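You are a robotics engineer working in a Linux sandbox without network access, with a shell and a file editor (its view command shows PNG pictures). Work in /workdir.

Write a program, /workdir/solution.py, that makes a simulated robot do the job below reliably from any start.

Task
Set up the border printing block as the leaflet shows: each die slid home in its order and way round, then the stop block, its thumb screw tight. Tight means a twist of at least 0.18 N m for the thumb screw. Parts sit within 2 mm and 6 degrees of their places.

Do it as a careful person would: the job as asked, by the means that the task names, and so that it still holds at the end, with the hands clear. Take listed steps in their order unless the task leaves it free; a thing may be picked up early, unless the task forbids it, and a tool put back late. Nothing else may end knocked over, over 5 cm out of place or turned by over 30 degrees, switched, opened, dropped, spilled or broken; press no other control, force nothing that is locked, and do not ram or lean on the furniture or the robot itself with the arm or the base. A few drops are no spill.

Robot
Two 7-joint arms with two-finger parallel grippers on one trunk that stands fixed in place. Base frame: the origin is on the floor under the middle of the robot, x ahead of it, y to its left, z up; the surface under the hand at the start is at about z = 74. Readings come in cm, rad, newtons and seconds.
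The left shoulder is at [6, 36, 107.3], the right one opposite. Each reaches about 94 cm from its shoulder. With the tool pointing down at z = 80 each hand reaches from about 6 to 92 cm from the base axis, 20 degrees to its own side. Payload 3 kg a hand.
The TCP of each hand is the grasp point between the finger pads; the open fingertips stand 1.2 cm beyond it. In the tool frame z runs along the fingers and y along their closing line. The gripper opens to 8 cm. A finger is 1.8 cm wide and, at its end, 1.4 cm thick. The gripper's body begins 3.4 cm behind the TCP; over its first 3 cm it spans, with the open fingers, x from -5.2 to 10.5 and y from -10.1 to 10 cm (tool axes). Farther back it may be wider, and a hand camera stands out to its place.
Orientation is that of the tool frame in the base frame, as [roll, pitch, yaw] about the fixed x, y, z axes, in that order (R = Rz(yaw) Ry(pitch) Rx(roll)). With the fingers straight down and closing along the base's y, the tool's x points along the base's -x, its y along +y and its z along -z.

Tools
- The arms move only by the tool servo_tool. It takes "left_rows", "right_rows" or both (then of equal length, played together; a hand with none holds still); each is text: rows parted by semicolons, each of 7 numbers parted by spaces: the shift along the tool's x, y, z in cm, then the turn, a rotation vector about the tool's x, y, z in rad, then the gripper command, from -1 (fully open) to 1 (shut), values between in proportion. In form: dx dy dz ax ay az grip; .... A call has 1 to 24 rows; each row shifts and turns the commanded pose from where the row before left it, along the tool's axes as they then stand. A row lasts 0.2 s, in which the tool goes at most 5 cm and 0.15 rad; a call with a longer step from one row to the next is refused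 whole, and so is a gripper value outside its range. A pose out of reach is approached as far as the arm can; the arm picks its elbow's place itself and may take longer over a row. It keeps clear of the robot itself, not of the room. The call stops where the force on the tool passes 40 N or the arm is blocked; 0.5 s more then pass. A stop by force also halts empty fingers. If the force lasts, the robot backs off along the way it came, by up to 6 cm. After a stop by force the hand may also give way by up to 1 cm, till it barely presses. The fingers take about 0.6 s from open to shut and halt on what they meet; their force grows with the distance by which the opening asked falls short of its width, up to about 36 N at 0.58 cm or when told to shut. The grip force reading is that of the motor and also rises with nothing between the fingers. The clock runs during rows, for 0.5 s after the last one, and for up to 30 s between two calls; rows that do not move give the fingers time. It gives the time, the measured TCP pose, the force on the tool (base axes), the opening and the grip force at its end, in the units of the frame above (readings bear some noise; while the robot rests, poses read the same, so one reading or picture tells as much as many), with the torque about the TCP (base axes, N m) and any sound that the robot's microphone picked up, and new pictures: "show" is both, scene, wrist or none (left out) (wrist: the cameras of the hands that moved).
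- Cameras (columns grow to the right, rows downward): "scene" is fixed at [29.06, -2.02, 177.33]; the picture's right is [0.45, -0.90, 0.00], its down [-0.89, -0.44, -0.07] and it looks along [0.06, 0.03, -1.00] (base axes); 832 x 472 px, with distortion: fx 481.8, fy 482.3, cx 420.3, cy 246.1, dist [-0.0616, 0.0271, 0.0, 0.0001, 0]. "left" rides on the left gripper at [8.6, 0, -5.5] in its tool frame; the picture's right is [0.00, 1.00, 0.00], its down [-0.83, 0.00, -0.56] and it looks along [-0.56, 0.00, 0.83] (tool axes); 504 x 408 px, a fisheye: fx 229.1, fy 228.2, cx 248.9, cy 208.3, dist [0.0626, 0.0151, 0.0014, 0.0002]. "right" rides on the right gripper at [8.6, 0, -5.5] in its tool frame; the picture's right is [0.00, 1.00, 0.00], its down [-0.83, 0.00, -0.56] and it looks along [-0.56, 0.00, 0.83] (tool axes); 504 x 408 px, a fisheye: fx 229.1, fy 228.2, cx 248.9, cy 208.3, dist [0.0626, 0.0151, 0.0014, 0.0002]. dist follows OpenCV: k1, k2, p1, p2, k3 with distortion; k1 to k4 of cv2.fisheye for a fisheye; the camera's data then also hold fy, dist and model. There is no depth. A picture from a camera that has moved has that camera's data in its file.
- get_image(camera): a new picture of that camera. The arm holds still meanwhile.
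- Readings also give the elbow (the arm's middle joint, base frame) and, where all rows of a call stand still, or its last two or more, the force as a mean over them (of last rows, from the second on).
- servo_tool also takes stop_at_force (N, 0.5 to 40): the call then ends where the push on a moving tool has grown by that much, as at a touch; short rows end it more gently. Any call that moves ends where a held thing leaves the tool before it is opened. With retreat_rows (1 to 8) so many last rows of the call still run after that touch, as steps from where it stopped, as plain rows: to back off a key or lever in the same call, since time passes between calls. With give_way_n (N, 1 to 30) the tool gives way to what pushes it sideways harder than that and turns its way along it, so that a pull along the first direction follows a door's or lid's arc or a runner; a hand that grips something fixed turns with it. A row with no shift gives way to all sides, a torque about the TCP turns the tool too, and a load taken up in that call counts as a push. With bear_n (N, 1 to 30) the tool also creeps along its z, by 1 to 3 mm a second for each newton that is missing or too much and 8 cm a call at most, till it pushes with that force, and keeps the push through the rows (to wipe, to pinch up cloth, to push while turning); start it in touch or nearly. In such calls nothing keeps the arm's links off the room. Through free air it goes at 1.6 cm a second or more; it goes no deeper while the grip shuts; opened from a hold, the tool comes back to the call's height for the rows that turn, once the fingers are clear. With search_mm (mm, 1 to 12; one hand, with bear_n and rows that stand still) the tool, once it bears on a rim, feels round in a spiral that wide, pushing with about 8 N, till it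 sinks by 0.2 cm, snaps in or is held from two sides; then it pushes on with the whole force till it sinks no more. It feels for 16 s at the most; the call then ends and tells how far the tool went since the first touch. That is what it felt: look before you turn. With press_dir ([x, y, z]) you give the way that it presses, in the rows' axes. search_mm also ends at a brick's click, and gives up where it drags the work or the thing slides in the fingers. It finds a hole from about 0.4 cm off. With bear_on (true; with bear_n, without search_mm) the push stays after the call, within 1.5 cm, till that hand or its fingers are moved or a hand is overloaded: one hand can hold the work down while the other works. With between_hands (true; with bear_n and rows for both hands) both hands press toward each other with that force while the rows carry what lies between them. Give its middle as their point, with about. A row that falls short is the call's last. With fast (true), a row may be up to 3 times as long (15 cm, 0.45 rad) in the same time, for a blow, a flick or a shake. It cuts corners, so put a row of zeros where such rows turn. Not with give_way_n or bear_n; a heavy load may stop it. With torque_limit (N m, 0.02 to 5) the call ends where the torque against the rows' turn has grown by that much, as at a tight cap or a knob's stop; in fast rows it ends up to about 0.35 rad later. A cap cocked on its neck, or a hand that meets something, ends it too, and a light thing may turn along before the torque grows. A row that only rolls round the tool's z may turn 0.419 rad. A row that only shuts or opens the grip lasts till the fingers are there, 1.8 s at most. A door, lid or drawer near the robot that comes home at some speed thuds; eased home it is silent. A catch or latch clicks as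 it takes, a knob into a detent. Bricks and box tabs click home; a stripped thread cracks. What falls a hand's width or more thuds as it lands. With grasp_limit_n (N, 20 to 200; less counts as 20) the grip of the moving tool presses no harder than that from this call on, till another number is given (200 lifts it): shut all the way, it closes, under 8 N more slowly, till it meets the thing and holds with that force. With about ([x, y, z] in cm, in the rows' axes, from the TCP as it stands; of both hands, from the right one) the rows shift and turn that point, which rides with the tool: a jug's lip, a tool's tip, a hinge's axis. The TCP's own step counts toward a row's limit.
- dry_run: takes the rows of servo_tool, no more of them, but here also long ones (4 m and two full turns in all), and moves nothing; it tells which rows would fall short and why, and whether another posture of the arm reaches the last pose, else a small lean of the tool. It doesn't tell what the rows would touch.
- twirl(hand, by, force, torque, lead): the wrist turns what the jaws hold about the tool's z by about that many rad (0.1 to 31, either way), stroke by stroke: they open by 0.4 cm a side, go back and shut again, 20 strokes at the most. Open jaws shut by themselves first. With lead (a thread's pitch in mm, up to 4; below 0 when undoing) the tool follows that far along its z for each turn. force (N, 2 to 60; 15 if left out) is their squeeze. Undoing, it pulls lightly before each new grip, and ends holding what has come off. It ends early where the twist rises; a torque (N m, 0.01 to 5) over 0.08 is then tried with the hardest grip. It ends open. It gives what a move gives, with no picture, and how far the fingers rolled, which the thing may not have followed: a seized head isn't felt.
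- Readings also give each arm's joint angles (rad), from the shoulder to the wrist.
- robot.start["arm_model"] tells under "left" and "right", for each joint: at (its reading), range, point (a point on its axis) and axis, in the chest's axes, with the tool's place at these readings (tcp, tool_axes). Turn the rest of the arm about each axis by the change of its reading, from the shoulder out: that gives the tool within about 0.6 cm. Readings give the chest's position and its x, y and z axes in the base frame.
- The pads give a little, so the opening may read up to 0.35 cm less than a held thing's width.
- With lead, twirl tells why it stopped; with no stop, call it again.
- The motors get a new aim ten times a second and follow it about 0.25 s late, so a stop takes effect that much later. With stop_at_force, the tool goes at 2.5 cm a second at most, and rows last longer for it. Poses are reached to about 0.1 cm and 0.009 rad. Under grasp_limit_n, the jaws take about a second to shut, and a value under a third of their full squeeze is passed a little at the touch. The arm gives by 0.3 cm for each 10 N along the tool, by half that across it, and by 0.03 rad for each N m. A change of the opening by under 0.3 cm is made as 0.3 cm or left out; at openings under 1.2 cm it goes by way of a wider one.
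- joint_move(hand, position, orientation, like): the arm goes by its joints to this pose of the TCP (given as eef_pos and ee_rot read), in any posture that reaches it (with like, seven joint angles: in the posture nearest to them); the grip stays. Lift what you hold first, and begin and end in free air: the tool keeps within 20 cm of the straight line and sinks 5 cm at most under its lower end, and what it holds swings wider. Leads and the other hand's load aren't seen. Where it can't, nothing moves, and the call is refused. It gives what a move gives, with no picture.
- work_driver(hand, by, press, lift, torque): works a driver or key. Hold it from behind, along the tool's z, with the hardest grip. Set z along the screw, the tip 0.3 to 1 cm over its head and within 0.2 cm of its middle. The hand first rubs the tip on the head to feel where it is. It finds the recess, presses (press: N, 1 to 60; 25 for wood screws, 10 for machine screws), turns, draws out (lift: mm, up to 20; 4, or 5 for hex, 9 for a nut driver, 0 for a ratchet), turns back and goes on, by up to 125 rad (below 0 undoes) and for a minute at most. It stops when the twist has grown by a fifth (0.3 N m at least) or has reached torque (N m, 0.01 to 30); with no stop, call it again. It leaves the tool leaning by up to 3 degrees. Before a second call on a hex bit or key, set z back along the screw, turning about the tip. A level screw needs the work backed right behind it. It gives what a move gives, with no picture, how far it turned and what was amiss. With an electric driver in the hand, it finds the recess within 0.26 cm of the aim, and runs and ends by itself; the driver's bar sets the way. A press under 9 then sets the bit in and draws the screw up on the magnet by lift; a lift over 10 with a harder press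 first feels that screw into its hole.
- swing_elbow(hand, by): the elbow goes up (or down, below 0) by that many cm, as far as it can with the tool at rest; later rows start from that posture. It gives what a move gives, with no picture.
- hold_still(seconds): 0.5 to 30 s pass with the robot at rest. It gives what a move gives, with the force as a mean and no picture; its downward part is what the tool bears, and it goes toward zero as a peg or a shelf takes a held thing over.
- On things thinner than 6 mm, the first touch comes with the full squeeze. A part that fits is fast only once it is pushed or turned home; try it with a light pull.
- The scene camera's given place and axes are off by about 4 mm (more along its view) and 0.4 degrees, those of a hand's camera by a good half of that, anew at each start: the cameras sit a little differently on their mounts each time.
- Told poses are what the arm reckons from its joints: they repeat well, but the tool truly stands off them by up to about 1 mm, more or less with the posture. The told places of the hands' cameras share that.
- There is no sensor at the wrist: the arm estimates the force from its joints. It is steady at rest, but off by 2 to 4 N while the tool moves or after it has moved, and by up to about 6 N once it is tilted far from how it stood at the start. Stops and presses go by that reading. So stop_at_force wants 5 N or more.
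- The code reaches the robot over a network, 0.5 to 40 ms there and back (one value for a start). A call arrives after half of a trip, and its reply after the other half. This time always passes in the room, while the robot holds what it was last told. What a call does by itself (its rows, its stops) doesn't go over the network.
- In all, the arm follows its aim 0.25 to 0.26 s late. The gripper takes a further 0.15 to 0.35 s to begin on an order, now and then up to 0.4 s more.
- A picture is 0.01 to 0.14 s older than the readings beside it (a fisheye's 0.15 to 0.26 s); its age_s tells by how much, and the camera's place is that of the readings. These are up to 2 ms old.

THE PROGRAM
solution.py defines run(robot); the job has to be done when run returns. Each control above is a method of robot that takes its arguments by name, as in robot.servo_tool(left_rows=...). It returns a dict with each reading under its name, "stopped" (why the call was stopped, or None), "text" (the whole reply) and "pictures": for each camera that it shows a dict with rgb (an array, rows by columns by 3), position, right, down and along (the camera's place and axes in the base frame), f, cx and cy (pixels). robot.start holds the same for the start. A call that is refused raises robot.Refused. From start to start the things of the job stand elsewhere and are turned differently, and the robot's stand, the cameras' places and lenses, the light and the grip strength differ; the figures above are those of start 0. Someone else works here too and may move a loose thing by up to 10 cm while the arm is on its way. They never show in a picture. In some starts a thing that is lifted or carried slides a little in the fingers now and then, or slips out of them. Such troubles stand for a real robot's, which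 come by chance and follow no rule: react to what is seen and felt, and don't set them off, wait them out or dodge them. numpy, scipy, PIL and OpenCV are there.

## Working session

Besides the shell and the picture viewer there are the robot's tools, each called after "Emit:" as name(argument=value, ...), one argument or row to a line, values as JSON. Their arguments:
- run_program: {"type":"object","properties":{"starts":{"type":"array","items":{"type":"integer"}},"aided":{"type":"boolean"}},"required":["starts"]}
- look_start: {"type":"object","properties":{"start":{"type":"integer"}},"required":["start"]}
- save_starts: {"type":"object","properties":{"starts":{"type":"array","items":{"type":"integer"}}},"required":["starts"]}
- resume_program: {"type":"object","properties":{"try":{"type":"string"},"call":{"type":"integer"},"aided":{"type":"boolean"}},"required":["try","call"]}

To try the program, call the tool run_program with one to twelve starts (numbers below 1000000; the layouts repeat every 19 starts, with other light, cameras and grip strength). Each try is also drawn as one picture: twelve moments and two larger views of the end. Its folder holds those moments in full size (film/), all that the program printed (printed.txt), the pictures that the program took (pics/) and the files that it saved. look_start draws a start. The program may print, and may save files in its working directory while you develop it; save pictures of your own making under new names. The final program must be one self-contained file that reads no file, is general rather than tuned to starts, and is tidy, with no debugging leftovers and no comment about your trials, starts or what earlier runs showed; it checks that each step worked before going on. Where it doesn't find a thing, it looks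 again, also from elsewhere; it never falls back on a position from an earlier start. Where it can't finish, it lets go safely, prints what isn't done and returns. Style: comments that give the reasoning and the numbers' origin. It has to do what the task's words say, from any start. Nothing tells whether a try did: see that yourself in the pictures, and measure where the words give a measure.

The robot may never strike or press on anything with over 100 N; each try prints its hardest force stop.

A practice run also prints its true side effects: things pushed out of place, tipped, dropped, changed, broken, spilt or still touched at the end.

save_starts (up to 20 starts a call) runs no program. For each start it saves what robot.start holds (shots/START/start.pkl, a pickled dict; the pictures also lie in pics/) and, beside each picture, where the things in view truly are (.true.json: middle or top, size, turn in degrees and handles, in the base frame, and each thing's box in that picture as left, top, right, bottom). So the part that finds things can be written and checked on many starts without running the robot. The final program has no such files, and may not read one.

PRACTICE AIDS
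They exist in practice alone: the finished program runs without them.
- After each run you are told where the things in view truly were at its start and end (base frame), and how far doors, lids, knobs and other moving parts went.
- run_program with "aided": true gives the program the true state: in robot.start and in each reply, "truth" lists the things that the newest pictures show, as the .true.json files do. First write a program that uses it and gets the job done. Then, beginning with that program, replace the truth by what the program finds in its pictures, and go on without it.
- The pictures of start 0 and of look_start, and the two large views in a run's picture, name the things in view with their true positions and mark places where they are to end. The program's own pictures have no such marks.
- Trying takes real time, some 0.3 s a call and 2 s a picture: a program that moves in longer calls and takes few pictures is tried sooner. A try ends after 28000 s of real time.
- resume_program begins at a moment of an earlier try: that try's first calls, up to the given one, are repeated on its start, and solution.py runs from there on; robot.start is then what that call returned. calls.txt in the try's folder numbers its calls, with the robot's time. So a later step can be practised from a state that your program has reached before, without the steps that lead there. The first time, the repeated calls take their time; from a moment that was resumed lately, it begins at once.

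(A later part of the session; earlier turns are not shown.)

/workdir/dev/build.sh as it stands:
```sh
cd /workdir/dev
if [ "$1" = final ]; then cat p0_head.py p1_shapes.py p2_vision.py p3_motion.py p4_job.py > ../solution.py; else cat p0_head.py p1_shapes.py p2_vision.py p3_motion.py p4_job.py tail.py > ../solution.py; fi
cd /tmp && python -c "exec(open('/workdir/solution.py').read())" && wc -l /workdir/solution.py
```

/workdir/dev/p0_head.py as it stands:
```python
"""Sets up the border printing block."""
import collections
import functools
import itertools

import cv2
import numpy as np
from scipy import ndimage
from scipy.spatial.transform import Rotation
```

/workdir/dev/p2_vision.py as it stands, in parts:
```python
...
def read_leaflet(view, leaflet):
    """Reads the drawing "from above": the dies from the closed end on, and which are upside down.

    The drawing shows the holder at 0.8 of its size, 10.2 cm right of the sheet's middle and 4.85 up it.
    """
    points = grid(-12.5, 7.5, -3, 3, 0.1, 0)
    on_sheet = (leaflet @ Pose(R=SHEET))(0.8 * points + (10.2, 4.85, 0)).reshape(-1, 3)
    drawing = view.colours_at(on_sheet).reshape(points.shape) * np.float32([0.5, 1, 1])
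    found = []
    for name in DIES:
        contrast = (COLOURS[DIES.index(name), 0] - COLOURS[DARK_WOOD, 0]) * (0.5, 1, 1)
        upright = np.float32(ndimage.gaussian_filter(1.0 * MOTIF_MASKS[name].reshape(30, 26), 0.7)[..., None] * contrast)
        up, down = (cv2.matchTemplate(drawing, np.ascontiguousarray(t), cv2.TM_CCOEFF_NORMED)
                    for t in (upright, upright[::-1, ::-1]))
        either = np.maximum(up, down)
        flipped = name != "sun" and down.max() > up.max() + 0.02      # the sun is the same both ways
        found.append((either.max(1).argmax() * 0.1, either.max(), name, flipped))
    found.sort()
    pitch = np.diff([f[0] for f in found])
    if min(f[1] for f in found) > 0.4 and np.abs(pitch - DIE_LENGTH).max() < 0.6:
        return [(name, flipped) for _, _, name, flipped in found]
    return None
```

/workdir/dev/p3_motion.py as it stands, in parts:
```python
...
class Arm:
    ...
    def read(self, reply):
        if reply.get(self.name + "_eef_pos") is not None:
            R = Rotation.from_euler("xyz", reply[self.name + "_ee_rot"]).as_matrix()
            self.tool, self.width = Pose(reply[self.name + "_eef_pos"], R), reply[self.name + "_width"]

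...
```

```bash
cd /workdir; cat dev/p3_motion.py; cat dev/tail.py
```

```text
# --------------------------------------------------------------------------------------------------
# Moving
# --------------------------------------------------------------------------------------------------

CARRY_Z = MAT_Z + 8.7       # a part hangs up to 3.5 cm under the TCP, and the filled holder is 4.3 high
HIGH_Z = 104.5              # the fingertips pass over the leaflet, which is 26.5 cm high


class Mishap(Exception):
    """A step did not work out; the job goes on from a fresh look."""


def facing(yaw):
    """The tool pointing down, its camera looking toward this heading."""
    return turn(EZ, yaw) @ DOWN


class Arm:
    def __init__(self, name, start):
        self.name, self.side = name, 1 if name == "left" else -1
        self.shoulder = np.array([6, 36 * self.side, 107.3])
        self.park = Pose((34, 50 * self.side, HIGH_Z), facing(-55 * self.side))     # watching the work
        self.opening = 8.0          # as asked; 0 is a full squeeze
        self.holds = None           # name of the part between the fingers ...
        self.grasp = None           # ... its pose in the tool frame ...
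        self.grip_width = None      # ... and the opening that it gave
        self.read(start)
        self.aim = self.tool        # the commanded pose, which rows count from

    def read(self, reply):
        if reply.get(self.name + "_eef_pos") is not None:
            R = Rotation.from_euler("xyz", reply[self.name + "_ee_rot"]).as_matrix()
            self.tool, self.width = Pose(reply[self.name + "_eef_pos"], R), reply[self.name + "_width"]

    def parked(self):
        return np.linalg.norm(self.aim.p - self.park.p) < 1

    def shape(self):
        return hand_shape(round(float(self.width), 1))

    def easy_yaw(self, point):
        """The tool's yaw with the last joint in the middle of its range (from the arm's model)."""
        return heading(point - self.shoulder) - 45 * self.side

    def split(self, pose):
        """An orientation as a lean from straight down and a yaw, the yaw counted as the wrist turns."""
        z = pose.R[:, 2]
        lean = unit(np.cross(-EZ, z)) * angle(-EZ, z)
        easy = self.easy_yaw(pose.p)
        return lean, easy + (heading(-(turn(-lean, 1) @ pose.R)[:, 0]) - easy + 180) % 360 - 180

    def strain(self, pose):
        """0 for an easy pose, more toward the arm's limits, infinite beyond them.

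        The last joint turns 164 degrees each way, and the elbow can add a few. The wrist lies 20.7 cm
        behind the TCP and gets 80.6 cm from the shoulder.
        """
        twist = abs(self.split(pose)[1] - self.easy_yaw(pose.p))
        stretch = np.linalg.norm(pose((0, 0, -20.7)) - self.shoulder)
        across = -pose.p[1] * self.side
        if twist > 170 or stretch > 79.5 or across > 27:
            return np.inf
        return (max(twist - 110, 0) / 30 + max(stretch - 70, 0) / 6 + max(36 - stretch, 0) / 8
                + max(across - 10, 0) / 15)

    def line(self, a, b, step, turn_step=7.8, ease=False):
        """Poses from a to b, at most step cm and turn_step degrees apart (a row takes 5 and 8.6)."""
        (lean_a, yaw_a), (lean_b, yaw_b) = self.split(a), self.split(b)
        rows = max(np.linalg.norm(b.p - a.p) / step, (abs(yaw_b - yaw_a) + np.linalg.norm(lean_b - lean_a)) / turn_step)
        speeds = np.ones(max(int(np.ceil(rows)), 1))
        if ease:
            speeds = np.r_[0.3, 0.65, speeds, 0.65, 0.3]
        return [Pose(a.p + (b.p - a.p) * t, turn(lean_a + (lean_b - lean_a) * t, 1) @ facing(yaw_a + (yaw_b - yaw_a) * t))
                for t in np.cumsum(speeds) / speeds.sum()]

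    def through(self, goals, *args, **kwargs):
        return [pose for a, b in zip([self.aim] + goals, goals) for pose in self.line(a, b, *args, **kwargs)]

    def rows(self, poses):
        steps = [a.inv() @ b for a, b in zip([self.aim] + poses, poses)]
        return "; ".join(" ".join("%.5f" % v for v in (*s.p, *rotvec(s.R), 1 - self.opening / 4)) for s in steps)


class Workplace:
    """The robot, and what it knows of the things before it."""

    def __init__(self, robot):
        self.robot = robot
        self.arms = [Arm(name, robot.start) for name in ("left", "right")]
        self.things = {}
        self.mounts = {arm.name: np.zeros(6) for arm in self.arms}

    def other(self, arm):
        return self.arms[arm is self.arms[0]]

    def note(self, reply):
        """Takes in the readings of a call, and raises a Mishap if a part has left the fingers."""
        for arm in self.arms:
            arm.read(reply)
            drift = arm.aim.inv() @ arm.tool
            if reply.get("stopped") or np.linalg.norm(drift.p) > 0.6 or np.linalg.norm(rotvec(drift.R)) > 0.04:
                arm.aim = arm.tool
            if arm.holds:
                self.things[arm.holds] = arm.tool @ arm.grasp
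        for arm in self.arms:
            if arm.holds and arm.width < 0.5 * arm.grip_width:
                name, arm.holds = arm.holds, None
                raise Mishap(f"the {name} slipped out")
        return reply.get("stopped")

    def play(self, paths, **options):
        """Runs {arm: poses}, and two still rows so that a picture after it is sharp. Gives why it stopped."""
        count = max(len(poses) for poses in paths.values()) + 2
        for first in range(0, count, 24):
            rows = {}
            for arm, poses in paths.items():
                part = (poses + poses[-1:] * count)[first:min(first + 24, count)]
                rows[arm.name + "_rows"], arm.aim = arm.rows(part), part[-1]
            stopped = self.note(self.robot.servo_tool(**rows, **options))
            if stopped:
                return stopped
        return None

    def move(self, arm, *goals, step=3.5):
        """Straight lines through free air."""
        stopped = self.play({arm: arm.through(list(goals), step, ease=True)})
        if stopped:
            raise Mishap(f"the {arm.name} arm was stopped: {stopped}")

    def creep(self, arm, goal, step=0.45, force=8):
        """A straight line that ends at a touch; the force reading is off by up to 4 N. True if it touched."""
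        return bool(self.play({arm: arm.through([goal], step, 2, ease=True)}, stop_at_force=force))

    def settle(self, arm, goal):
        """Goes to a pose nearby and takes out what the joints' friction leaves of the way."""
        touched = self.creep(arm, goal, 0.3)
        miss = goal.p - arm.tool.p
        if not touched and np.linalg.norm(miss) > 0.04:
            self.creep(arm, arm.aim.moved(miss), 0.3)

    def fingers(self, arm, opening):
        arm.opening = float(np.clip(opening, 0, 8))
        self.note(self.robot.servo_tool(**{arm.name + "_rows": arm.rows([arm.aim])}))

    def look(self, arm):
        picture = self.robot.get_image(camera=arm.name)["pictures"][arm.name]
        return View(picture, arm.name, [(a.shape(), a.tool) for a in self.arms], self.mounts, self.things)

    def clearance(self, arm, tool, opening, skip=()):
        """The room (cm) that the hand has in this pose, beyond a margin for what is not known exactly."""
        hand, other = hand_shape(round(opening, 1)), self.other(arm)
        local = np.vstack([hand.edge, hand.face])
        if arm.holds and arm.holds not in skip:
            local = np.vstack([local, arm.grasp(SHAPES[arm.holds].edge)])
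        points, margin = tool(local), np.where(local[:, 2] > -1.6, 0.1, 0.4)
        room = (points[:, 2] - ground_height(self.things["mat"], points) - margin).min()
        obstacles = [(SHAPES[n], pose, 0.4 if n == "leaflet" else 0) for n, pose in self.things.items()
                     if n not in ("mat", arm.holds, *skip)]
        if "hand" not in skip:
            obstacles.append((other.shape(), other.tool, 1))
        for shape, pose, extra in obstacles:
            q = pose.inv()(points)
            near = ((q > shape.low - 3) & (q < shape.high + 3)).all(1)
            if near.any():
                room = min(room, (shape.distance(q[near]) - margin[near] - extra).min())
        return room

    def reaches(self, arm, *goals):
        """Whether the arm itself says that it gets through these poses."""
        poses = arm.through(list(goals), 100, 80)
        try:
            reply = self.robot.dry_run(**{arm.name + "_rows": arm.rows(poses)})
        except self.robot.Refused:
            return False
        return not reply.get(arm.name + " hand would fall short")

    def travel(self, arm, goal, skip=()):
        """Goes to a pose in free air, round the leaflet and the other hand where they are in the way."""
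        start, opening = arm.aim, max(arm.opening, arm.width)
        inward = unit((self.things["mat"].p - EX * 8 - goal.p) * (1, 1, 0))
        away = -self.things["leaflet"].R[:, 1]
        routes = [[goal]]
        for shift in (4 * EZ, 6 * away, 6 * away + 5 * EZ, 12 * away + 8 * EZ, 12 * inward + 8 * EZ):
            routes += [[goal.moved(shift), goal], [start.moved(shift), goal],
                       [start.moved(shift), goal.moved(shift), goal]]
        routes.append([Pose((*p.p[:2], HIGH_Z + 4), p.R) for p in (start, goal)] + [goal])
        least = min(0.3, *(self.clearance(arm, pose, opening, skip) - 0.1 for pose in (start, goal)))
        for route in routes:
            if (all(self.clearance(arm, pose, opening, skip) > least for pose in arm.through(route, 2.5))
                    and self.reaches(arm, *route)):
                return self.move(arm, *route)
        raise Mishap(f"the {arm.name} hand has no free way")

    def rise(self, arm, height=CARRY_Z):
        """Draws the tool back along the fingers, clear of what is between them, and then up."""
        back = arm.aim @ Pose(-2.5 * EZ)
        if arm.aim.p[2] < height - 0.3:
            self.move(arm, back, back.moved(EZ * max(height - back.p[2], 0)), step=2)

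    def park(self, arm):
        if not arm.parked():
            self.rise(arm)
            self.travel(arm, arm.park)

    def visit(self, arm, goal):
        """Travels to a pose with the other arm out of the way."""
        self.park(self.other(arm))
        self.travel(arm, goal)

    def look_at(self, point, height, yaws=None, arms=None):
        """Takes a picture of a point from about this height above it, with the first of the yaws that suits."""
        found = []
        for arm in arms or self.arms:
            choice = yaws or arm.easy_yaw(point) + np.array([0, 45, -45, 90, -90])
            for (rank, yaw), back in itertools.product(enumerate(choice), (0, 4, 8)):
                R = facing(yaw)
                pose = Pose(point + EZ * height + (R[:, 0] + unit((arm.shoulder - point) * (1, 1, 0)) / 2) * back, R)
                cost = arm.strain(pose) + 0.5 * rank + back / 5 + 0.4 * arm.parked()
                found.append((cost, arm, pose))
        for cost, arm, pose in sorted(found, key=lambda f: f[0]):
            if cost < np.inf and self.clearance(arm, pose, 8, ["hand"]) > 0.5:
                self.park(self.other(arm))
                if self.reaches(arm, pose):
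                    self.travel(arm, pose)
                    return self.look(arm)
        raise Mishap("there is no place to look from")


# ---- development hooks ----
import pickle, sys, traceback, time
_LOG = []; _T = {}; _clock = [0]; _out = open('dev.txt', 'w'); _ncall = [0]
_NM = {'stop block':'stop','thumb screw':'screw','die holder':'holder','screw rest':'rest','grey project board':'mat','printing block leaflet':'leaflet'}
def dbg(*a):
    print('[%d %.0f]' % (_ncall[0], _clock[0]), *a, file=_out, flush=True)
def _f(v, n=2): return np.round(v, n).tolist()
def _ps(p): return '%s %s' % (_f(p.p), _f(Rotation.from_matrix(p.R).as_euler('ZYX', degrees=True), 1))
class _R:
    def __init__(s, r): s.r = r; s.start = r.start; s.Refused = r.Refused
    def __getattr__(s, n):
        f = getattr(s.r, n)
        def g(**k):
            o = f(**k); _ncall[0] += 1
            if o.get('clock') is not None: _clock[0] = o['clock']
            for t in o.get('truth', []) or []: _T[_NM.get(t['name'], t['name'].split()[0])] = t
            if o.get('stopped'): dbg('STOPPED', n, o['stopped'], {k: v for k, v in o.items() if 'ft_force' in k or 'width' in k})
            if 'sound' in o.get('text', '') or 'heard' in o.get('text', ''): dbg('SOUND', [l for l in o['text'].split('\n') if 'sound' in l or 'heard' in l])
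            if n == 'dry_run' and 'fall short' in str([k for k, v in o.items() if v]): dbg('dry', o['text'][:160])
            if n == 'twirl' or 'search_mm' in k: dbg(n, o['text'].replace('\n', ' | ')[:900])
            return o
        return g
def _wrap(cls, name, after=None):
    f = getattr(cls, name)
    def g(self, *a, **k):
        t = time.process_time(); r = f(self, *a, **k)
        dbg(name, after(self, r, *a, **k) if after else '', '(%.1fs)' % (time.process_time() - t))
        return r
    setattr(cls, name, g)
def _err(s, n):
    if n not in s.things: return n + ' unknown'
    p = s.things[n]; o = '%s %s' % (n, _ps(p))
    if n in _T:
        c = p(SHAPES[n].middle * (n != 'screw')); o += ' ERR %s yaw %s tilt %s' % (_f(c - _T[n]['centre']), _T[n]['yaw'], _T[n]['tilt'])
    return o
_look = Workplace.look
def look(self, arm):
    v = _look(self, arm)
    _LOG.append(dict(call=_ncall[0], hand=arm.name, rgb=cv2.imencode('.png', np.uint8(v.rgb), [16, 1])[1], told=(v.told.p, v.told.R), focal=v.focal, centre=v.centre, lens=v.lens,
                     tools=[(a.tool.p, a.tool.R, a.width) for a in self.arms], mounts={k: m.copy() for k, m in self.mounts.items()},
                     things={n: (p.p, p.R) for n, p in self.things.items()}, truth=dict(_T), holds=arm.holds, by=sys._getframe(1).f_code.co_name + '<' + sys._getframe(2).f_code.co_name))
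    v.index = len(_LOG) - 1
    return v
Workplace.look = look
_wrap(Bench, 'calibrate', lambda s, r, arm: _f(s.mounts[arm.name], 3))
_wrap(Bench, 'track_holder', lambda s, r, views, *a, **k: 'v%d ' % views[0].index + _err(s, 'holder') + ' c %.2f e %.2f' % (colour_share(views, SHAPES['holder'], r), edge_match(views, SHAPES['holder'], r)))
_wrap(Bench, 'spot', lambda s, r, n, views, area: 'v%d ' % views[0].index + _err(s, n) + (' %.2f' % merit(views, n, s.things[n]) if r else ''))
_wrap(Bench, 'track', lambda s, r, n, views: 'v%d %s ' % (views[-1].index, r) + _err(s, n) + (' %.2f' % merit(views[-1:], n, s.things[n]) if n in s.things else ''))
_wrap(Bench, 'plan', lambda s, r, n, o: r and '%s %s direct %s cost %.1f open %.1f tool %s' % (n, r.arm.name, r.direct, r.grasp.cost, r.opening, _ps(r.part @ r.grasp.tool)))
_wrap(Bench, 'grip', lambda s, r, arm, n, g: '%s %.2f' % (n, arm.width))
_wrap(Bench, 'check_grasp', lambda s, r, arm, *a: 'v%d %s %s m %.2f e %.2f' % (r.index, arm.holds, _ps(arm.grasp), merit([r], arm.holds, s.things[arm.holds]), edge_match([r], SHAPES[arm.holds], s.things[arm.holds])))
_wrap(Bench, 'put_down'); _wrap(Bench, 'search'); _wrap(Job, 'recover'); _wrap(Job, 'hand_over'); _wrap(Job, 'hold_holder')
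_wrap(Job, 'inspect', lambda s, r, names: ' '.join('%s %s %.1f' % (n, _f(s.misfit(n)[0]), s.misfit(n)[1]) for n in names if n in s.things))
_print = print
def print(*a, **k):
    if 'file' not in k: dbg('PRINT', *a)
    _print(*a, **k)
_run = run
def run(robot):
    try:
        _run(_R(robot))
    except Exception:
        print(traceback.format_exc()[-900:])
    finally:
        pickle.dump(_LOG, open('views.pkl', 'wb')); print('clock', _clock[0], 'calls', _ncall[0], 'views', len(_LOG))
```

```bash
cd /workdir; sed -n 1,330p dev/p4_job.py
```

```text
# --------------------------------------------------------------------------------------------------
# Finding, taking and putting down loose parts
# --------------------------------------------------------------------------------------------------

PARTS = DIES + ["stop", "screw"]
HOVER = 4.5     # cm behind a grasp: the fingertips clear the part, and the camera has it close

# tool: the tool's pose in the part's frame. direct: the part can go into the holder in this grasp.
Grasp = collections.namedtuple("Grasp", "tool width cost direct")
Plan = collections.namedtuple("Plan", "arm part grasp opening direct")


def tool_axes(closing, approach):
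    return np.column_stack([np.cross(closing, approach), closing, approach])


def grasps(name, pose):
    """The ways to take a part that lies in this pose, upright or leaning about the closing line."""
    down = -pose.R[2]
    if name == "screw" and abs(down[2]) < 0.7:
        # Lying: across the shank, 0.6 cm clear of the head, or else from end to end.
        across = unit(np.cross(down, EZ))
        seats = [(turn(EZ, roll) @ across, -0.9 * EZ, 0.25 + abs(roll) / 30, 0.54, abs(roll) / 15)
                 for roll in (0, 10, -10)] + [(EZ, 0 * EZ, 0.45, HEAD_TOP - TIP, 1)]
    elif name == "screw":
        # Standing on its head: by the shank. Standing in a hole: by the head's rim.
        seat = (-1.2 * EZ, 0, 0.54) if down[2] > 0 else (NECK * EZ, 1.35, 2 * HEAD_RADIUS)
        seats = [(turn(EZ, yaw) @ EY, *seat, 0) for yaw in range(0, 180, 45)]
    elif name == "stop":
        # The fingertips end 0.55 cm over its underside, and so over the bay's walls.
        seats = [(EY, 0 * EZ, 1.0, STOP_WIDTH, 0), (EX, 0 * EZ, 1.0, STOP_LENGTH, 0.5)]
    else:
        # The fingertips end 1.35 cm over its foot, and so 0.45 cm over the holder's lips.
        seats = [(EY, 1.85 * EZ, 0.7, DIE_WIDTH, 0), (EX, 1.6 * EZ, 0.7, DIE_LENGTH, 0.2)]
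    for (axis, point, back, width, cost), sign in itertools.product(seats, (1, -1)):
        if abs(axis @ down) > 0.5:
            continue
        faces = [a for a in (*np.eye(3), *-np.eye(3)) if abs(a @ axis) < 0.1]
        square = max(faces, key=lambda a: a @ down)
        if name == "screw" and abs(down[2]) < 0.7:
            square = unit(down) if axis is EZ else unit(np.cross(EZ, axis))
            square = unit(square - axis * (square @ axis))
        for lean in (0, 15, -15, 30, -30, 45, -45):
            R = tool_axes(sign * axis, turn(axis, lean) @ square)
            if name == "screw":     # the other hand needs the head free, and no camera beside it
                direct = lean == 0 and axis is not EZ and R[2, 0] < 0.5
            else:
                direct = abs(lean) <= 15 and axis is EY and square[2] < -0.5
            yield Grasp(Pose(point - R[:, 2] * (back + abs(lean) / 150), R), width, cost + abs(lean) / 12, direct)


class Bench(Workplace):
    """Finds the things on the table and handles the loose ones."""

    def overview(self, nearer=0):
        """Both hands pass over the table side by side, above everything, and take eight pictures."""
        views = []
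        for x, y in ((58, 10), (58, -10), (38, -10), (38, 10)):
            goals = {arm: Pose((x - nearer, y + 20 * arm.side, HIGH_Z), DOWN) for arm in self.arms}
            self.play({arm: arm.through([goal], 4, ease=True) for arm, goal in goals.items()})
            views += [self.look(arm) for arm in self.arms]
        self.play({arm: arm.through([arm.park], 4, ease=True) for arm in self.arms})
        return views

    def surroundings(self, point=None, reach=14):
        """The area (x0, x1, y0, y1) around a point, or around the whole mat."""
        corners = self.things["mat"](SHAPES["mat"].edge) if point is None else np.array([point])
        (x0, y0, _), (x1, y1, _) = corners.min(0) - reach, corners.max(0) + reach
        return x0, x1, y0, y1

    def find_fixtures(self):
        """Finds the mat, the leaflet, the holder and the screw rest. Gives the pictures."""
        for nearer in (0, 6, -6):
            views = self.overview(nearer)
            self.things.clear()
            for name, z, yaws, step in (("mat", MAT_Z, range(0, 180, 10), 3),
                                        ("leaflet", TABLE_Z, range(-140, -35, 10), 2.5),
                                        ("holder", MAT_Z, range(0, 360, 15), 2),
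                                        ("rest", MAT_Z, [0], 1.5)):
                area = (30, 80, -30, 30) if name == "mat" else self.surroundings(reach=24 * (name == "leaflet"))
                pose = find_upright(views, name, area, z, yaws, step)
                if pose is not None and colour_share(views, SHAPES[name], pose) > 0.15:
                    self.things[name] = pose
                if "mat" not in self.things:
                    break
                if name == "mat":
                    for view in views:
                        view.forget()
            if {"leaflet", "holder"} <= set(self.things):
                return views
        raise Mishap("the mat, the leaflet or the holder is not to be seen")

    def track_holder(self, views, sigmas=FLAT, pushed=0):
        """Updates the holder's pose. pushed: how far it may have been shoved toward its closed end."""
        shape, last = SHAPES["holder"], self.things["holder"]

        def best(starts):
            fits = [fit_edges(views, [(shape, start, sigmas)])[0] for start in starts]
            scores = [merit(views, "holder", fit) + 0.01 * (i == 0) for i, fit in enumerate(fits)]
            return max(scores), fits[int(np.argmax(scores))]

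        starts = [last @ Pose(-x * EX) for x in np.arange(0, pushed + 0.5, 0.4)]
        score, pose = best(starts + [align(views, shape, last, (0.5, 0.5, 0, 0, 0, 0.03))])
        if score < 0.5:
            yaws = heading(last.R[:, 0]) + np.arange(-45, 50, 10)
            moved = find_upright(views, "holder", self.surroundings(last.p), MAT_Z, yaws, 1.5)
            score, pose = best([pose] + [moved] * (moved is not None))
        if score < 0.35:
            raise Mishap("the holder is not where it was")
        for name in self.fitted:        # what is in it goes along
            self.things[name] = pose @ last.inv() @ self.things[name]
        self.things["holder"] = pose
        return pose

    def calibrate(self, arm):
        """Finds how the camera sits on the hand, from how the holder seems to shift as the hand turns."""
        for _ in range(3):
            self.mounts[arm.name] = np.zeros(6)
            views, seen = [], []
            for yaw in (-80, 0, 80):
                point = self.things["holder"].p
                yaws = list(arm.easy_yaw(point) + yaw + np.array([0, 20, -20]))
                views.append(self.look_at(point + EZ * FLOOR, 10, yaws, [arm]))
                seen.append(self.track_holder(views[-1:], (1, 1, 0.5, 0.002, 0.002, 0.3)).p - EZ * MAT_Z)
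            A = np.vstack([np.hstack([np.eye(3)[:, :2], -view.told.R]) for view in views])
            x = np.linalg.lstsq(A, np.concatenate(seen), rcond=0.05)[0]
            holder = Pose((*x[:2], MAT_Z), turn(EZ, heading(self.things["holder"].R[:, 0])))
            if np.abs(A @ x - np.concatenate(seen)).max() < 0.3:        # else it was moved meanwhile
                self.mounts[arm.name][:3] = x[2:]
                self.things["holder"] = fit_edges(views, [(SHAPES["holder"], holder, FLAT)], calibrate=True)[0]
                return
        raise Mishap(f"the {arm.name} camera's pictures do not agree")

    def spot(self, name, views, area):
        """Searches pictures for a part, first as it usually lies, and notes it if it is there."""
        self.things.pop(name, None)
        taken = [pose(SHAPES[n].middle) for n, pose in self.things.items() if n in PARTS]
        for any_posture in (False, True):
            found = find_part(views, name, area, self.things["mat"], taken, any_posture)
            if found and believable(name, *found[0]):
                self.things[name] = found[0][1]
                return True
        return False

    def search(self, name):
        """Looks for a lost part: over the whole table from above, then patch by patch from close by."""
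        for arm in self.arms:
            self.park(arm)
        views = self.overview()
        self.track_holder(views)
        for other in PARTS:     # they may have moved too, and would be mistaken for it
            if other != name and other not in self.fitted:
                self.spot(other, views, self.surroundings(reach=9))
        if self.spot(name, views, self.surroundings()):
            return
        for y, x in itertools.product((-10, 10), (-28, -9, 9, 28)):
            point = self.things["mat"]((x * np.sign(y), y, 0))
            views = [self.look_at(point, height, yaws) for height, yaws in ((14, None), (12, [90, -90, 0]))]
            if self.spot(name, views, self.surroundings(point, 17)):
                return
        raise Mishap(f"the {name} is not to be found")

    def track(self, name, views):
        """Updates a part's pose. False if it is no longer about where it was."""
        last = self.things[name]
        _, pose = refine(views, name, last, self.things["mat"])
        if believable(name, merit(views[-1:], name, pose), pose):
            self.things[name] = pose
            return True
        self.spot(name, views[-1:], self.surroundings(last.p))
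        return False

    def free_place(self, arm, name, grasp, tumbled):
        """Where the tool can put a part down on the mat so that it is easy to take next time.

        The part goes down upright, or leaning so little that it falls upright. A tumbled die that
        cannot be righted in one go is laid on its side.
        """
        holder, shape = self.things["holder"], SHAPES[name]
        upright = holder.R
        if name == "screw":     # as it lay; lying, so that it would roll along the mat
            approach = grasp.R[2, 2]
            upright = tool_axes(EY, EZ * -1) @ grasp.R if abs(approach) > 0.7 else None
            if upright is None:
                axis = unit(grasp.R[:, 2] * (1, 1, 1))
                down = unit(EZ - axis * axis[2])
                upright = np.column_stack([np.cross(-EZ, EX), -EZ, EX]) @ np.column_stack(
                    [np.cross(down, axis), down, axis]).T @ grasp.R
        others = [(SHAPES[n], pose.inv()) for n, pose in self.things.items() if n not in (name, "mat")]
        places = self.things["mat"](grid(-26, 27, -11.5, 12, 2.3, 0).reshape(-1, 3))
        room = np.min([s.distance(back(places + EZ)) for s, back in others], 0).clip(None, 8)
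        away = np.linalg.norm(places - holder.p * (1, 0, 1) + 8 * EX, axis=1)
        places = places[np.argsort(away - 6 * room)][:12]
        leans = [0, 15, -15, 28, -28] * (name != "screw") or [0]
        for lean, yaw in itertools.product(leans + [90, -90, 110, -110] * tumbled, (0, 45, -45, 90, -90, 180)):
            R = turn(EZ, yaw) @ upright @ turn(grasp.R[1], lean)
            for place in places:
                tool = standing(shape, place + 0.05 * EZ, R) @ grasp.inv()
                if angle(tool.R[:, 2], -EZ) < 62 and arm.strain(tool) < 2.5:
                    if self.clearance(arm, tool, 7, [name, "hand"]) > -0.05:
                        return tool
        return None

    def plan(self, name, onward):
        """Chooses the hand and the grasp. onward(arm, grasp): the tool's poses at the holder, or None.

        Where no grasp serves both here and there, the part is first put down in a better place.
        """
        lying, options = self.things[name], []
        for pose in [lying] + [lying @ Pose(R=turn(EZ, 180))] * (name == "sun"):
            for arm, grasp in itertools.product(self.arms, grasps(name, pose)):
                cost = arm.strain(pose @ grasp.tool) + grasp.cost + 0.4 * arm.parked()
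                later = onward(arm, grasp.tool) if grasp.direct else None
                if later is not None:
                    options.append((cost + max(map(arm.strain, later), default=0), arm, pose, grasp, later))
                options.append((cost + 6, arm, pose, grasp, None))
        for cost, arm, pose, grasp, later in sorted(options, key=lambda o: o[0]):
            tool, direct = pose @ grasp.tool, later is not None
            hover = tool @ Pose(-HOVER * EZ)
            if cost == np.inf or angle(tool.R[:, 2], -EZ) > 58:
                continue
            opening = next((w for w in (min(grasp.width + 2.4, 8), grasp.width + 1.2)
                            if min(self.clearance(arm, p, w, [name, "hand"]) for p in (tool, hover)) > 0), None)
            if opening is None:
                continue
            if not direct:
                place = self.free_place(arm, name, grasp.tool.inv(), name in DIES and pose.R[2, 2] < -0.5)
                if place is None:
                    continue
                later = [place]
            self.park(self.other(arm))
            if self.reaches(arm, hover, tool, hover, *later):
                return Plan(arm, pose, grasp, opening, direct)
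        return None

    def approach(self, name, onward):
        """Measures a part from two sides and ends with a hand right over it. Gives the plan."""
        for _ in range(6):
            if name not in self.things:
                self.search(name)
            plan, yaws = self.plan(name, onward), None
            if plan:
                tool = plan.part @ plan.grasp.tool
                yaw = plan.arm.split(tool)[1]
                yaws = list(yaw + np.sign(plan.arm.easy_yaw(tool.p) - yaw + 1e-6) * np.array([50, 90, 20, -50, 140]))
            views = [self.look_at(self.things[name](SHAPES[name].middle), 11, yaws, plan and [plan.arm])]
            if not self.track(name, views):
                continue
            for _ in range(3):
                plan = self.plan(name, onward)
                if plan is None:
                    raise Mishap(f"no hand gets at the {name}")
                hover = plan.part @ plan.grasp.tool @ Pose(-HOVER * EZ)
                off = plan.arm.aim.inv() @ hover
                plan.arm.opening = plan.opening
                if len(views) > 1 and np.linalg.norm(off.p) < 1.5 and np.linalg.norm(rotvec(off.R)) < 0.3:
                    self.move(plan.arm, hover, step=1)
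                    return plan
                self.visit(plan.arm, hover)
                views.append(self.look(plan.arm))
                if not self.track(name, views):
                    break
        raise Mishap(f"the {name} does not stay where it is seen")

    def grip(self, arm, name, grasp):
        """Shuts the fingers. The pads give, so the opening reads up to 0.35 cm under the part's width."""
        self.fingers(arm, 0)
        if not -0.4 < arm.width - grasp.width < 0.2:
            self.fingers(arm, max(arm.width, grasp.width) + 1.2)
            raise Mishap(f"the fingers did not close on the {name}")
        arm.holds, arm.grasp, arm.grip_width = name, grasp.tool.inv(), arm.width
        self.things[name] = arm.tool @ arm.grasp

    def take(self, name, plan):
        tool = plan.part @ plan.grasp.tool
        if self.creep(plan.arm, tool) and np.linalg.norm(plan.arm.tool.p - tool.p) > 0.25:
            raise Mishap(f"the hand met something on its way down to the {name}")
        self.grip(plan.arm, name, plan.grasp)

    def check_grasp(self, arm, view=None):
        """Measures how the part sits in the fingers, as it may have slid. Gives the picture."""
        view = view or self.look(arm)
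        score, pose = fit_held([view], arm.holds, self.things[arm.holds], arm.tool.R)
        if score < 0.4:
            raise Mishap(f"the {arm.holds} sits badly in the fingers")
        self.things[arm.holds], arm.grasp = pose, arm.tool.inv() @ pose
        return view

    def let_go(self, arm):
        arm.holds = None
        self.fingers(arm, arm.width + 1.4)
        self.rise(arm)

    def put_down(self, arm):
        """Sets what the hand holds on a free part of the mat."""
        name = arm.holds
        tool = self.free_place(arm, name, arm.grasp, name in DIES)
        if tool is None:
            raise Mishap(f"there is no place to put the {name} down")
        self.visit(arm, tool.moved(EZ * 6))
        self.move(arm, tool.moved(EZ * 1.2), step=1.5)
        self.creep(arm, tool, 0.2, 6)
        self.let_go(arm)


# --------------------------------------------------------------------------------------------------
# The job
# --------------------------------------------------------------------------------------------------

BAY = 8.2                           # where a die is set into the bay, 1.2 cm short of the lips
STOP_PLACE = HOLE - STOP_HOLE       # its hole over the thread; it then just touches the lips
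SCREW_SEAT = FLOOR + STOP_HEIGHT - NECK     # the screw's middle with its head on the stop block


class Job(Bench):
    def __init__(self, robot):
        super().__init__(robot)
        self.fitted = []        # the parts that are in their places
        self.places = {}        # each part's place in the holder's frame

    def prepare(self):
        views = self.find_fixtures()
        for arm in self.arms:
            self.calibrate(arm)
        for slot, (name, flipped) in enumerate(self.read_order()):
            self.places[name] = Pose((END_WALL + (slot + 0.5) * DIE_LENGTH, 0, FLOOR), turn(EZ, 180 * flipped))
        self.places["stop"] = Pose((STOP_PLACE, 0, FLOOR + STOP_HEIGHT / 2))
        self.places["screw"] = Pose((HOLE, 0, SCREW_SEAT))
```

```bash
cd /workdir; sed -n 330,620p dev/p4_job.py; cat runs/008_start0/dev.txt | head -50
```

```text
        self.places["screw"] = Pose((HOLE, 0, SCREW_SEAT))
        for view in views:
            view.forget()
        for name in PARTS:
            self.spot(name, views, self.surroundings(reach=9))

    def read_order(self):
        for height, yaw in ((13, 0), (17, 20), (11, -20), (20, 0)):
            leaflet = self.things["leaflet"]
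            facing_it = heading(leaflet.R[:, 1]) + yaw
            view = self.look_at(leaflet(SHEET @ (9, 4.85, 0)), height, [facing_it])
            order = read_leaflet(view, leaflet)
            if order:
                print("The leaflet shows:", ", ".join(n + " (upside down)" * flipped for n, flipped in order))
                return order
        raise Mishap("the leaflet cannot be read")

    def in_holder(self, name):
        return self.things["holder"].inv() @ self.things[name]

    def misfit(self, name):
        """How far a part is from its place: the shift in the holder's axes (cm) and the turn (degrees)."""
        pose, place = self.in_holder(name), self.places[name]
        turned = angle(pose.R[:, 2], EZ)
        if name != "screw":
            along = angle(pose.R[:, 0], place.R[:, 0])
            turned = max(turned, min(along, 180 - along) if name == "sun" else along)
        return pose.p - place.p, turned

    def in_channel(self, name):
        """Whether a die stands on the holder's floor the right way round, ready to slide."""
        shift, turned = self.misfit(name)
        return turned < 10 and abs(shift[1]) < 0.4 and abs(shift[2]) < 0.5 and self.in_holder(name).p[0] < 11

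    def sight(self, arm):
        """Measures the held part and the holder in one picture, so that the camera's errors cancel."""
        self.track_holder([self.check_grasp(arm)])

    def aligned(self, arm, place):
        """The tool's pose that has the held part in this place of the holder."""
        return self.things["holder"] @ place @ arm.grasp.inv()

    def lower(self, arm, place):
        """Brings the held part over a place in the bay and sets it down there."""
        self.track_holder([self.look(self.other(arm))]) if self.other(arm).parked() else None
        for height in (4.3, 1.5):       # over the dies; then just over the lips
            for _ in range(3):
                goal = self.aligned(arm, place).moved(EZ * height)
                self.visit(arm, goal) if height > 4 else self.move(arm, goal, step=1)
                self.sight(arm)
                if np.linalg.norm(self.aligned(arm, place).p + EZ * height - arm.tool.p) < 0.6:
                    break
        goal = self.aligned(arm, place)
        if self.clearance(arm, goal, arm.width + 0.8, [arm.holds]) < -0.1:
            raise Mishap(f"the {arm.holds} has slid too far in the fingers")
        self.settle(arm, goal.moved(EZ * 0.7))
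        self.creep(arm, arm.aim.moved(EZ * -0.67), 0.15, 6)
        if arm.tool.p[2] - goal.p[2] > 0.25:
            raise Mishap(f"the {arm.holds} does not go down into the bay")

    def inspect(self, names):
        """Looks at the holder from above and measures these parts in it."""
        point = np.mean([self.things[name].p for name in names] + [self.things["holder"].p], 0)
        arm = min(self.arms, key=Arm.parked)
        yaw = arm.split(arm.aim)[1]
        view = self.look_at(point, 10, [yaw, arm.easy_yaw(point)], [arm])
        self.track_holder([view], pushed=0.4)
        level = (0.3, 0.1, 0.1, 0.02, 0.02, 0.1)
        for name in names:
            shape, last = SHAPES[name], self.things[name]
            starts = [last.moved(self.things["holder"].R[:, 0] * x) for x in (0, 0.3, -0.3, 0.6)]
            fits = [fit_edges([view], [(shape, start, level)])[0] for start in starts]
            self.things[name] = max(fits, key=lambda fit: merit([view], name, fit))
            if not believable(name, merit([view], name, self.things[name]) + 0.1, self.things[name]):
                self.track(name, [view])

    def is_home(self, name):
        """The task allows 2 mm and 6 degrees; the pictures are good to about 0.7 mm."""
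        if name not in self.things:
            return False
        shift, turned = self.misfit(name)
        return abs(shift[0]) < 0.13 and abs(shift[1]) < 0.17 and abs(shift[2]) < 0.25 and turned < 5

    def fit_die(self, name):
        place = self.places[name]
        bay = Pose((BAY, 0, FLOOR), place.R)

        def onward(arm, tool):
            stops = [place] if self.in_channel(name) else [bay, place]
            return [self.things["holder"] @ stop @ tool for stop in stops]

        plan = self.approach(name, onward)
        arm, sliding = plan.arm, self.in_channel(name)
        if sliding and not plan.direct and self.in_holder(name).p[0] < LIP_END + DIE_LENGTH / 2:
            raise Mishap(f"no hand can slide the {name} on")
        self.take(name, plan)
        if not (sliding and plan.direct):
            self.rise(arm)
            self.check_grasp(arm)
            if not plan.direct:
                return self.put_down(arm)
            self.lower(arm, bay)
            # Let go and gripped anew, the die stands flat on the floor however it hung in the fingers.
            arm.holds = None
            self.fingers(arm, DIE_WIDTH + 0.7)
            self.creep(arm, self.things["holder"] @ bay @ plan.grasp.tool, 0.3)
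            self.grip(arm, name, plan.grasp)
        self.slide(arm, place)
        self.let_go(arm)
        self.inspect([name])

    def slide(self, arm, place):
        """Slides the held die along the channel and 2 mm beyond its place.

        The holder is loose and gives way to 1 N, so neither the end nor a jam can be felt. The 2 mm
        shove it along, which makes sure of the end, and pictures on the way show a jam.
        """
        self.sight(arm)
        for _ in range(8):
            holder, x = self.things["holder"], self.in_holder(arm.holds).p[0]
            now = holder.inv() @ arm.tool
            tool = (Pose((x, 0, FLOOR), place.R) @ arm.grasp.inv())
            tool = Pose((now.p[0], tool.p[1], now.p[2]), turn(EZ, heading(tool.R[:, 1]) - heading(now.R[:, 1])) @ now.R)
            self.settle(arm, holder @ tool)
            left = x - place.p[0] + 0.2
            stretch = min(left, 3.4 if x > LIP_END else 7.5)
            if self.creep(arm, arm.aim.moved(-holder.R[:, 0] * stretch), 0.45, 10):
                raise Mishap(f"the {arm.holds} sticks in the channel")
            if stretch == left:
                return
            self.track_holder([self.check_grasp(arm), self.look(self.other(arm))], pushed=stretch)
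            if (holder.inv() @ self.things["holder"]).p[0] < -0.8:
                raise Mishap(f"the {arm.holds} drags the holder along")

    def fit_stop(self, name):
        place = self.places[name]
        plan = self.approach(name, lambda arm, tool: [self.things["holder"] @ place @ tool])
        arm = plan.arm
        self.take(name, plan)
        self.rise(arm)
        self.check_grasp(arm)
        if not plan.direct:
            return self.put_down(arm)
        # It goes down 3.5 mm clear of the last die and is then pushed up to it.
        self.lower(arm, place.moved(0.35 * EX))
        self.creep(arm, arm.aim.moved(self.things["holder"].R[:, 0] * -0.48), 0.15)
        self.let_go(arm)
        self.inspect([name])

    def hand_over(self, giver, taker):
        """The giver, holding the shank, offers the head; the taker grips it along its fingers."""
        grasp = Grasp(Pose((NECK + 1.35) * EZ, DOWN), 2 * HEAD_RADIUS, 0, True)
        lean = 90 - angle(giver.grasp.R[:, 2], EZ) / 2      # both lean alike, cameras down and outward

        def poses(height):
            point = np.array([self.things["holder"].p[0] - 10, np.clip(self.things["holder"].p[1], -4, 4), height])
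            R = turn(EX, -giver.side * lean) @ facing(-90 * giver.side)
            return Pose(point - R @ giver.grasp.p, R)

        def meeting(screw):
            axis = screw.R[:, 2]
            closing = unit(facing(-90 * taker.side)[:, 1] - axis * (facing(-90 * taker.side)[:, 1] @ axis))
            return Pose(screw(grasp.tool.p), tool_axes(closing, -axis))

        offers = [poses(z) for z in np.arange(MAT_Z + 7, MAT_Z + 22, 1.5)]
        offer = next((o for o in offers if self.clearance(giver, o, 1) > 0.8
                      and self.clearance(taker, meeting(o @ giver.grasp), 5, ["hand", "screw"]) > 0.8), offers[-1])
        self.visit(giver, offer)
        self.check_grasp(giver)
        taker.opening = 5
        self.travel(taker, meeting(self.things["screw"]) @ Pose(-9 * EZ))
        self.move(taker, meeting(self.things["screw"]) @ Pose(-2.2 * EZ), step=1.5)
        self.check_grasp(giver)
        views = [self.look(taker)]
        screw = fit_edges(views, [(SHAPES["screw"], self.things["screw"], (0.2, 0.2, 0.15, 0.02, 0.02, 0.01))])[0]
        self.move(taker, meeting(screw) @ Pose(-2 * EZ), step=1)
        self.creep(taker, meeting(screw), 0.3)
        self.grip(taker, "screw", grasp)
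        giver.holds = None
        self.fingers(giver, 2.5)
        self.move(giver, giver.aim @ Pose(-2.5 * EZ), (giver.aim @ Pose(-8 * EZ)).moved(EY * 4 * giver.side), step=2)
        self.park(giver)

    def hold_holder(self, arm):
        """Grips the holder at its closed end, the camera outward, so that it cannot turn with the screw."""
        arm.opening = 8
        seat = Pose((-10, 0, 1.75), DOWN)
        self.travel(arm, (self.things["holder"] @ seat).moved(EZ * 6.5))
        self.track_holder([self.look(arm)])
        self.move(arm, (self.things["holder"] @ seat).moved(EZ * 4), step=1.5)
        self.creep(arm, self.things["holder"] @ seat)
        self.fingers(arm, 0)
        if abs(arm.width - 5.6) > 0.4:
            raise Mishap("the fingers did not close on the holder")

    def fit_screw(self, name):
        driver = min(self.arms, key=lambda arm: -arm.side * self.things["holder"].R[1, 0])
        helper = self.other(driver)
        grasp = Grasp(Pose((NECK + 1.35) * EZ, turn(EZ, 180) @ DOWN), 2 * HEAD_RADIUS, 0, True)

        def onward(arm, tool):
            return [] if (arm is driver) == (tool.p[2] > NECK) else None

        plan = self.approach(name, onward)
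        self.take(name, plan)
        self.rise(plan.arm)
        self.check_grasp(plan.arm)
        if not plan.direct:
            return self.put_down(plan.arm)
        if plan.arm is helper:
            self.hand_over(helper, driver)
        self.check_grasp(driver)

        def over_hole(hole, depth):
            """The tool's pose that has the screw upright, its tip this deep under the stop block's top."""
            R = self.things["holder"].R @ grasp.tool.R
            axis = R @ driver.grasp.R[:, 2]
            R = turn(unit(np.cross(axis, EZ)), angle(axis, EZ)) @ R
            return Pose(np.r_[hole[:2], MAT_Z + FLOOR + STOP_HEIGHT - depth] - R @ driver.grasp(TIP * EZ), R)

        def stop_hole():
            return self.things["stop"](STOP_HOLE * EX)

        self.visit(driver, over_hole(stop_hole(), -3))
        self.hold_holder(helper)
        for depth in (-3, -0.7):
            self.move(driver, over_hole(stop_hole(), depth), step=1)
            view = self.check_grasp(driver)
            self.track_holder([view])
            self.things["stop"] = fit_edges([view], [(SHAPES["stop"], self.things["stop"], (0.1, 0.1, 0.03, 0.003, 0.003, 0.03))])[0]
        self.settle(driver, over_hole(stop_hole(), -0.35))
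        self.creep(driver, driver.aim.moved(-1.1 * EZ), 0.15, 6)
        print("depth", over_hole(stop_hole(), 0).p[2] - driver.tool.p[2])
        if over_hole(stop_hole(), 0).p[2] - driver.tool.p[2] < 0.4:
            self.note(self.robot.servo_tool(**{driver.name + "_rows": driver.rows([driver.aim] * 3)}, bear_n=8, search_mm=3))
            driver.aim = driver.tool
        self.creep(driver, over_hole(self.things["holder"](HOLE * EX), STOP_HEIGHT + 0.4), 0.15, 6)
        print("depth", over_hole(stop_hole(), 0).p[2] - driver.tool.p[2])
        driver.holds = None
        for _ in range(6):
            reply = self.robot.twirl(hand=driver.name, by=12.5, force=15, torque=0.3, lead=1.0)
            self.note(reply)
            driver.aim, driver.opening = driver.tool, driver.width
            print(reply["stopped"], driver.tool.p.round(2), reply["text"][:200])
            if "torque" in (reply["stopped"] or ""):
                break
        self.let_go(driver)
        self.let_go(helper)
        self.park(helper)
        self.inspect([name])

    def recover(self):
        """After a mishap: frees the hands and lifts them clear."""
        for arm in self.arms:
            if arm.holds and self.things[arm.holds].p[2] > MAT_Z + FLOOR + 1:
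                self.rise(arm)
                self.put_down(arm)
            else:
                self.let_go(arm)

    def run(self):
        self.prepare()
        for name in self.places:
            step = self.fit_die if name in DIES else self.fit_stop if name == "stop" else self.fit_screw
            for _ in range(8):
                try:
                    step(name)
                except Mishap as mishap:
                    print("Trying again:", mishap)
                    self.recover()
                if self.is_home(name):
                    self.fitted.append(name)
                    break
            else:
                return
        for arm in self.arms:
            self.park(arm)


def run(robot):
    Job(robot).run()
[17 38] track_holder v8 holder [49.24, 1.19, 74.52] [-90.0, -0.2, 0.1] ERR [-0.27, 0.22, -0.29] yaw -90.0 tilt 0 c 0.63 e 0.43 (0.4s)
[21 43] track_holder v9 holder [49.18, 1.09, 74.68] [-90.4, -0.3, 0.1] ERR [-0.32, 0.12, -0.13] yaw -90.0 tilt 0 c 0.72 e 0.34 (0.4s)
[25 47] track_holder v10 holder [49.52, 0.63, 74.56] [-90.1, -0.2, 0.0] ERR [0.02, -0.34, -0.25] yaw -90.0 tilt 0 c 0.73 e 0.33 (0.5s)
[25 47] calibrate [0.239, -0.028, -0.277, -0.004, 0.002, 0.001] (1.6s)
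[31 58] track_holder v11 holder [49.71, 0.82, 74.82] [-89.9, -0.1, -0.0] ERR [0.22, -0.15, 0.01] yaw -90.0 tilt 0 c 0.71 e 0.34 (0.5s)
[35 62] track_holder v12 holder [49.65, 1.15, 74.86] [-90.2, -0.0, -0.0] ERR [0.15, 0.17, 0.05] yaw -90.0 tilt 0 c 0.80 e 0.42 (0.4s)
[39 67] track_holder v13 holder [49.32, 1.16, 74.81] [-90.1, 0.1, 0.1] ERR [-0.18, 0.19, -0.0] yaw -90.0 tilt 0 c 0.73 e 0.38 (0.4s)
[39 67] calibrate [0.081, -0.237, -0.097, -0.002, 0.004, 0.002] (1.7s)
[44 74] PRINT un
    _run(_R(robot))
    ~~~~^^^^^^^^^^^
  File "solution.py", line 1643, in run
    Job(robot).run()
    ~~~~~~~~~~~~~~^^
  File "solution.py", line 1624, in run
    self.prepare()
    ~~~~~~~~~~~~^^
  File "solution.py", line 1360, in prepare
    for slot, (name, flipped) in enumerate(self.read_order()):
                                           ~~~~~~~~~~~~~~~^^
  File "solution.py", line 1376, in read_order
    print("The leaflet shows:", ", ".join(n + " (upside down)" * flipped for n, flipped in order))
                                ~~~~~~~~~^^^^^^^^^^^^^^^^^^^^^^^^^^^^^^^^^^^^^^^^^^^^^^^^^^^^^^^^
  File "solution.py", line 1376, in <genexpr>
    print("The leaflet shows:", ", ".join(n + " (upside down)" * flipped for n, flipped in order))
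                                              ~~~~~~~~~~~~~~~~~^~~~~~~~~
TypeError: can't multiply sequence by non-int of type 'numpy.bool'

[44 74] PRINT clock 74.0 calls 44 views 15
```

```bash
cd /workdir; python - <<'E'
import re
p='dev/p2_vision.py'; s=open(p).read()
s=s.replace('''flipped = name != "sun" and down.max() > up.max() + 0.02      # the sun is the same both ways''','''flipped = name != "sun" and bool(down.max() > up.max() + 0.02)      # the sun is the same both ways''')
open(p,'w').write(s)
E
sh dev/build.sh
```

```text
1710 /workdir/solution.py
```

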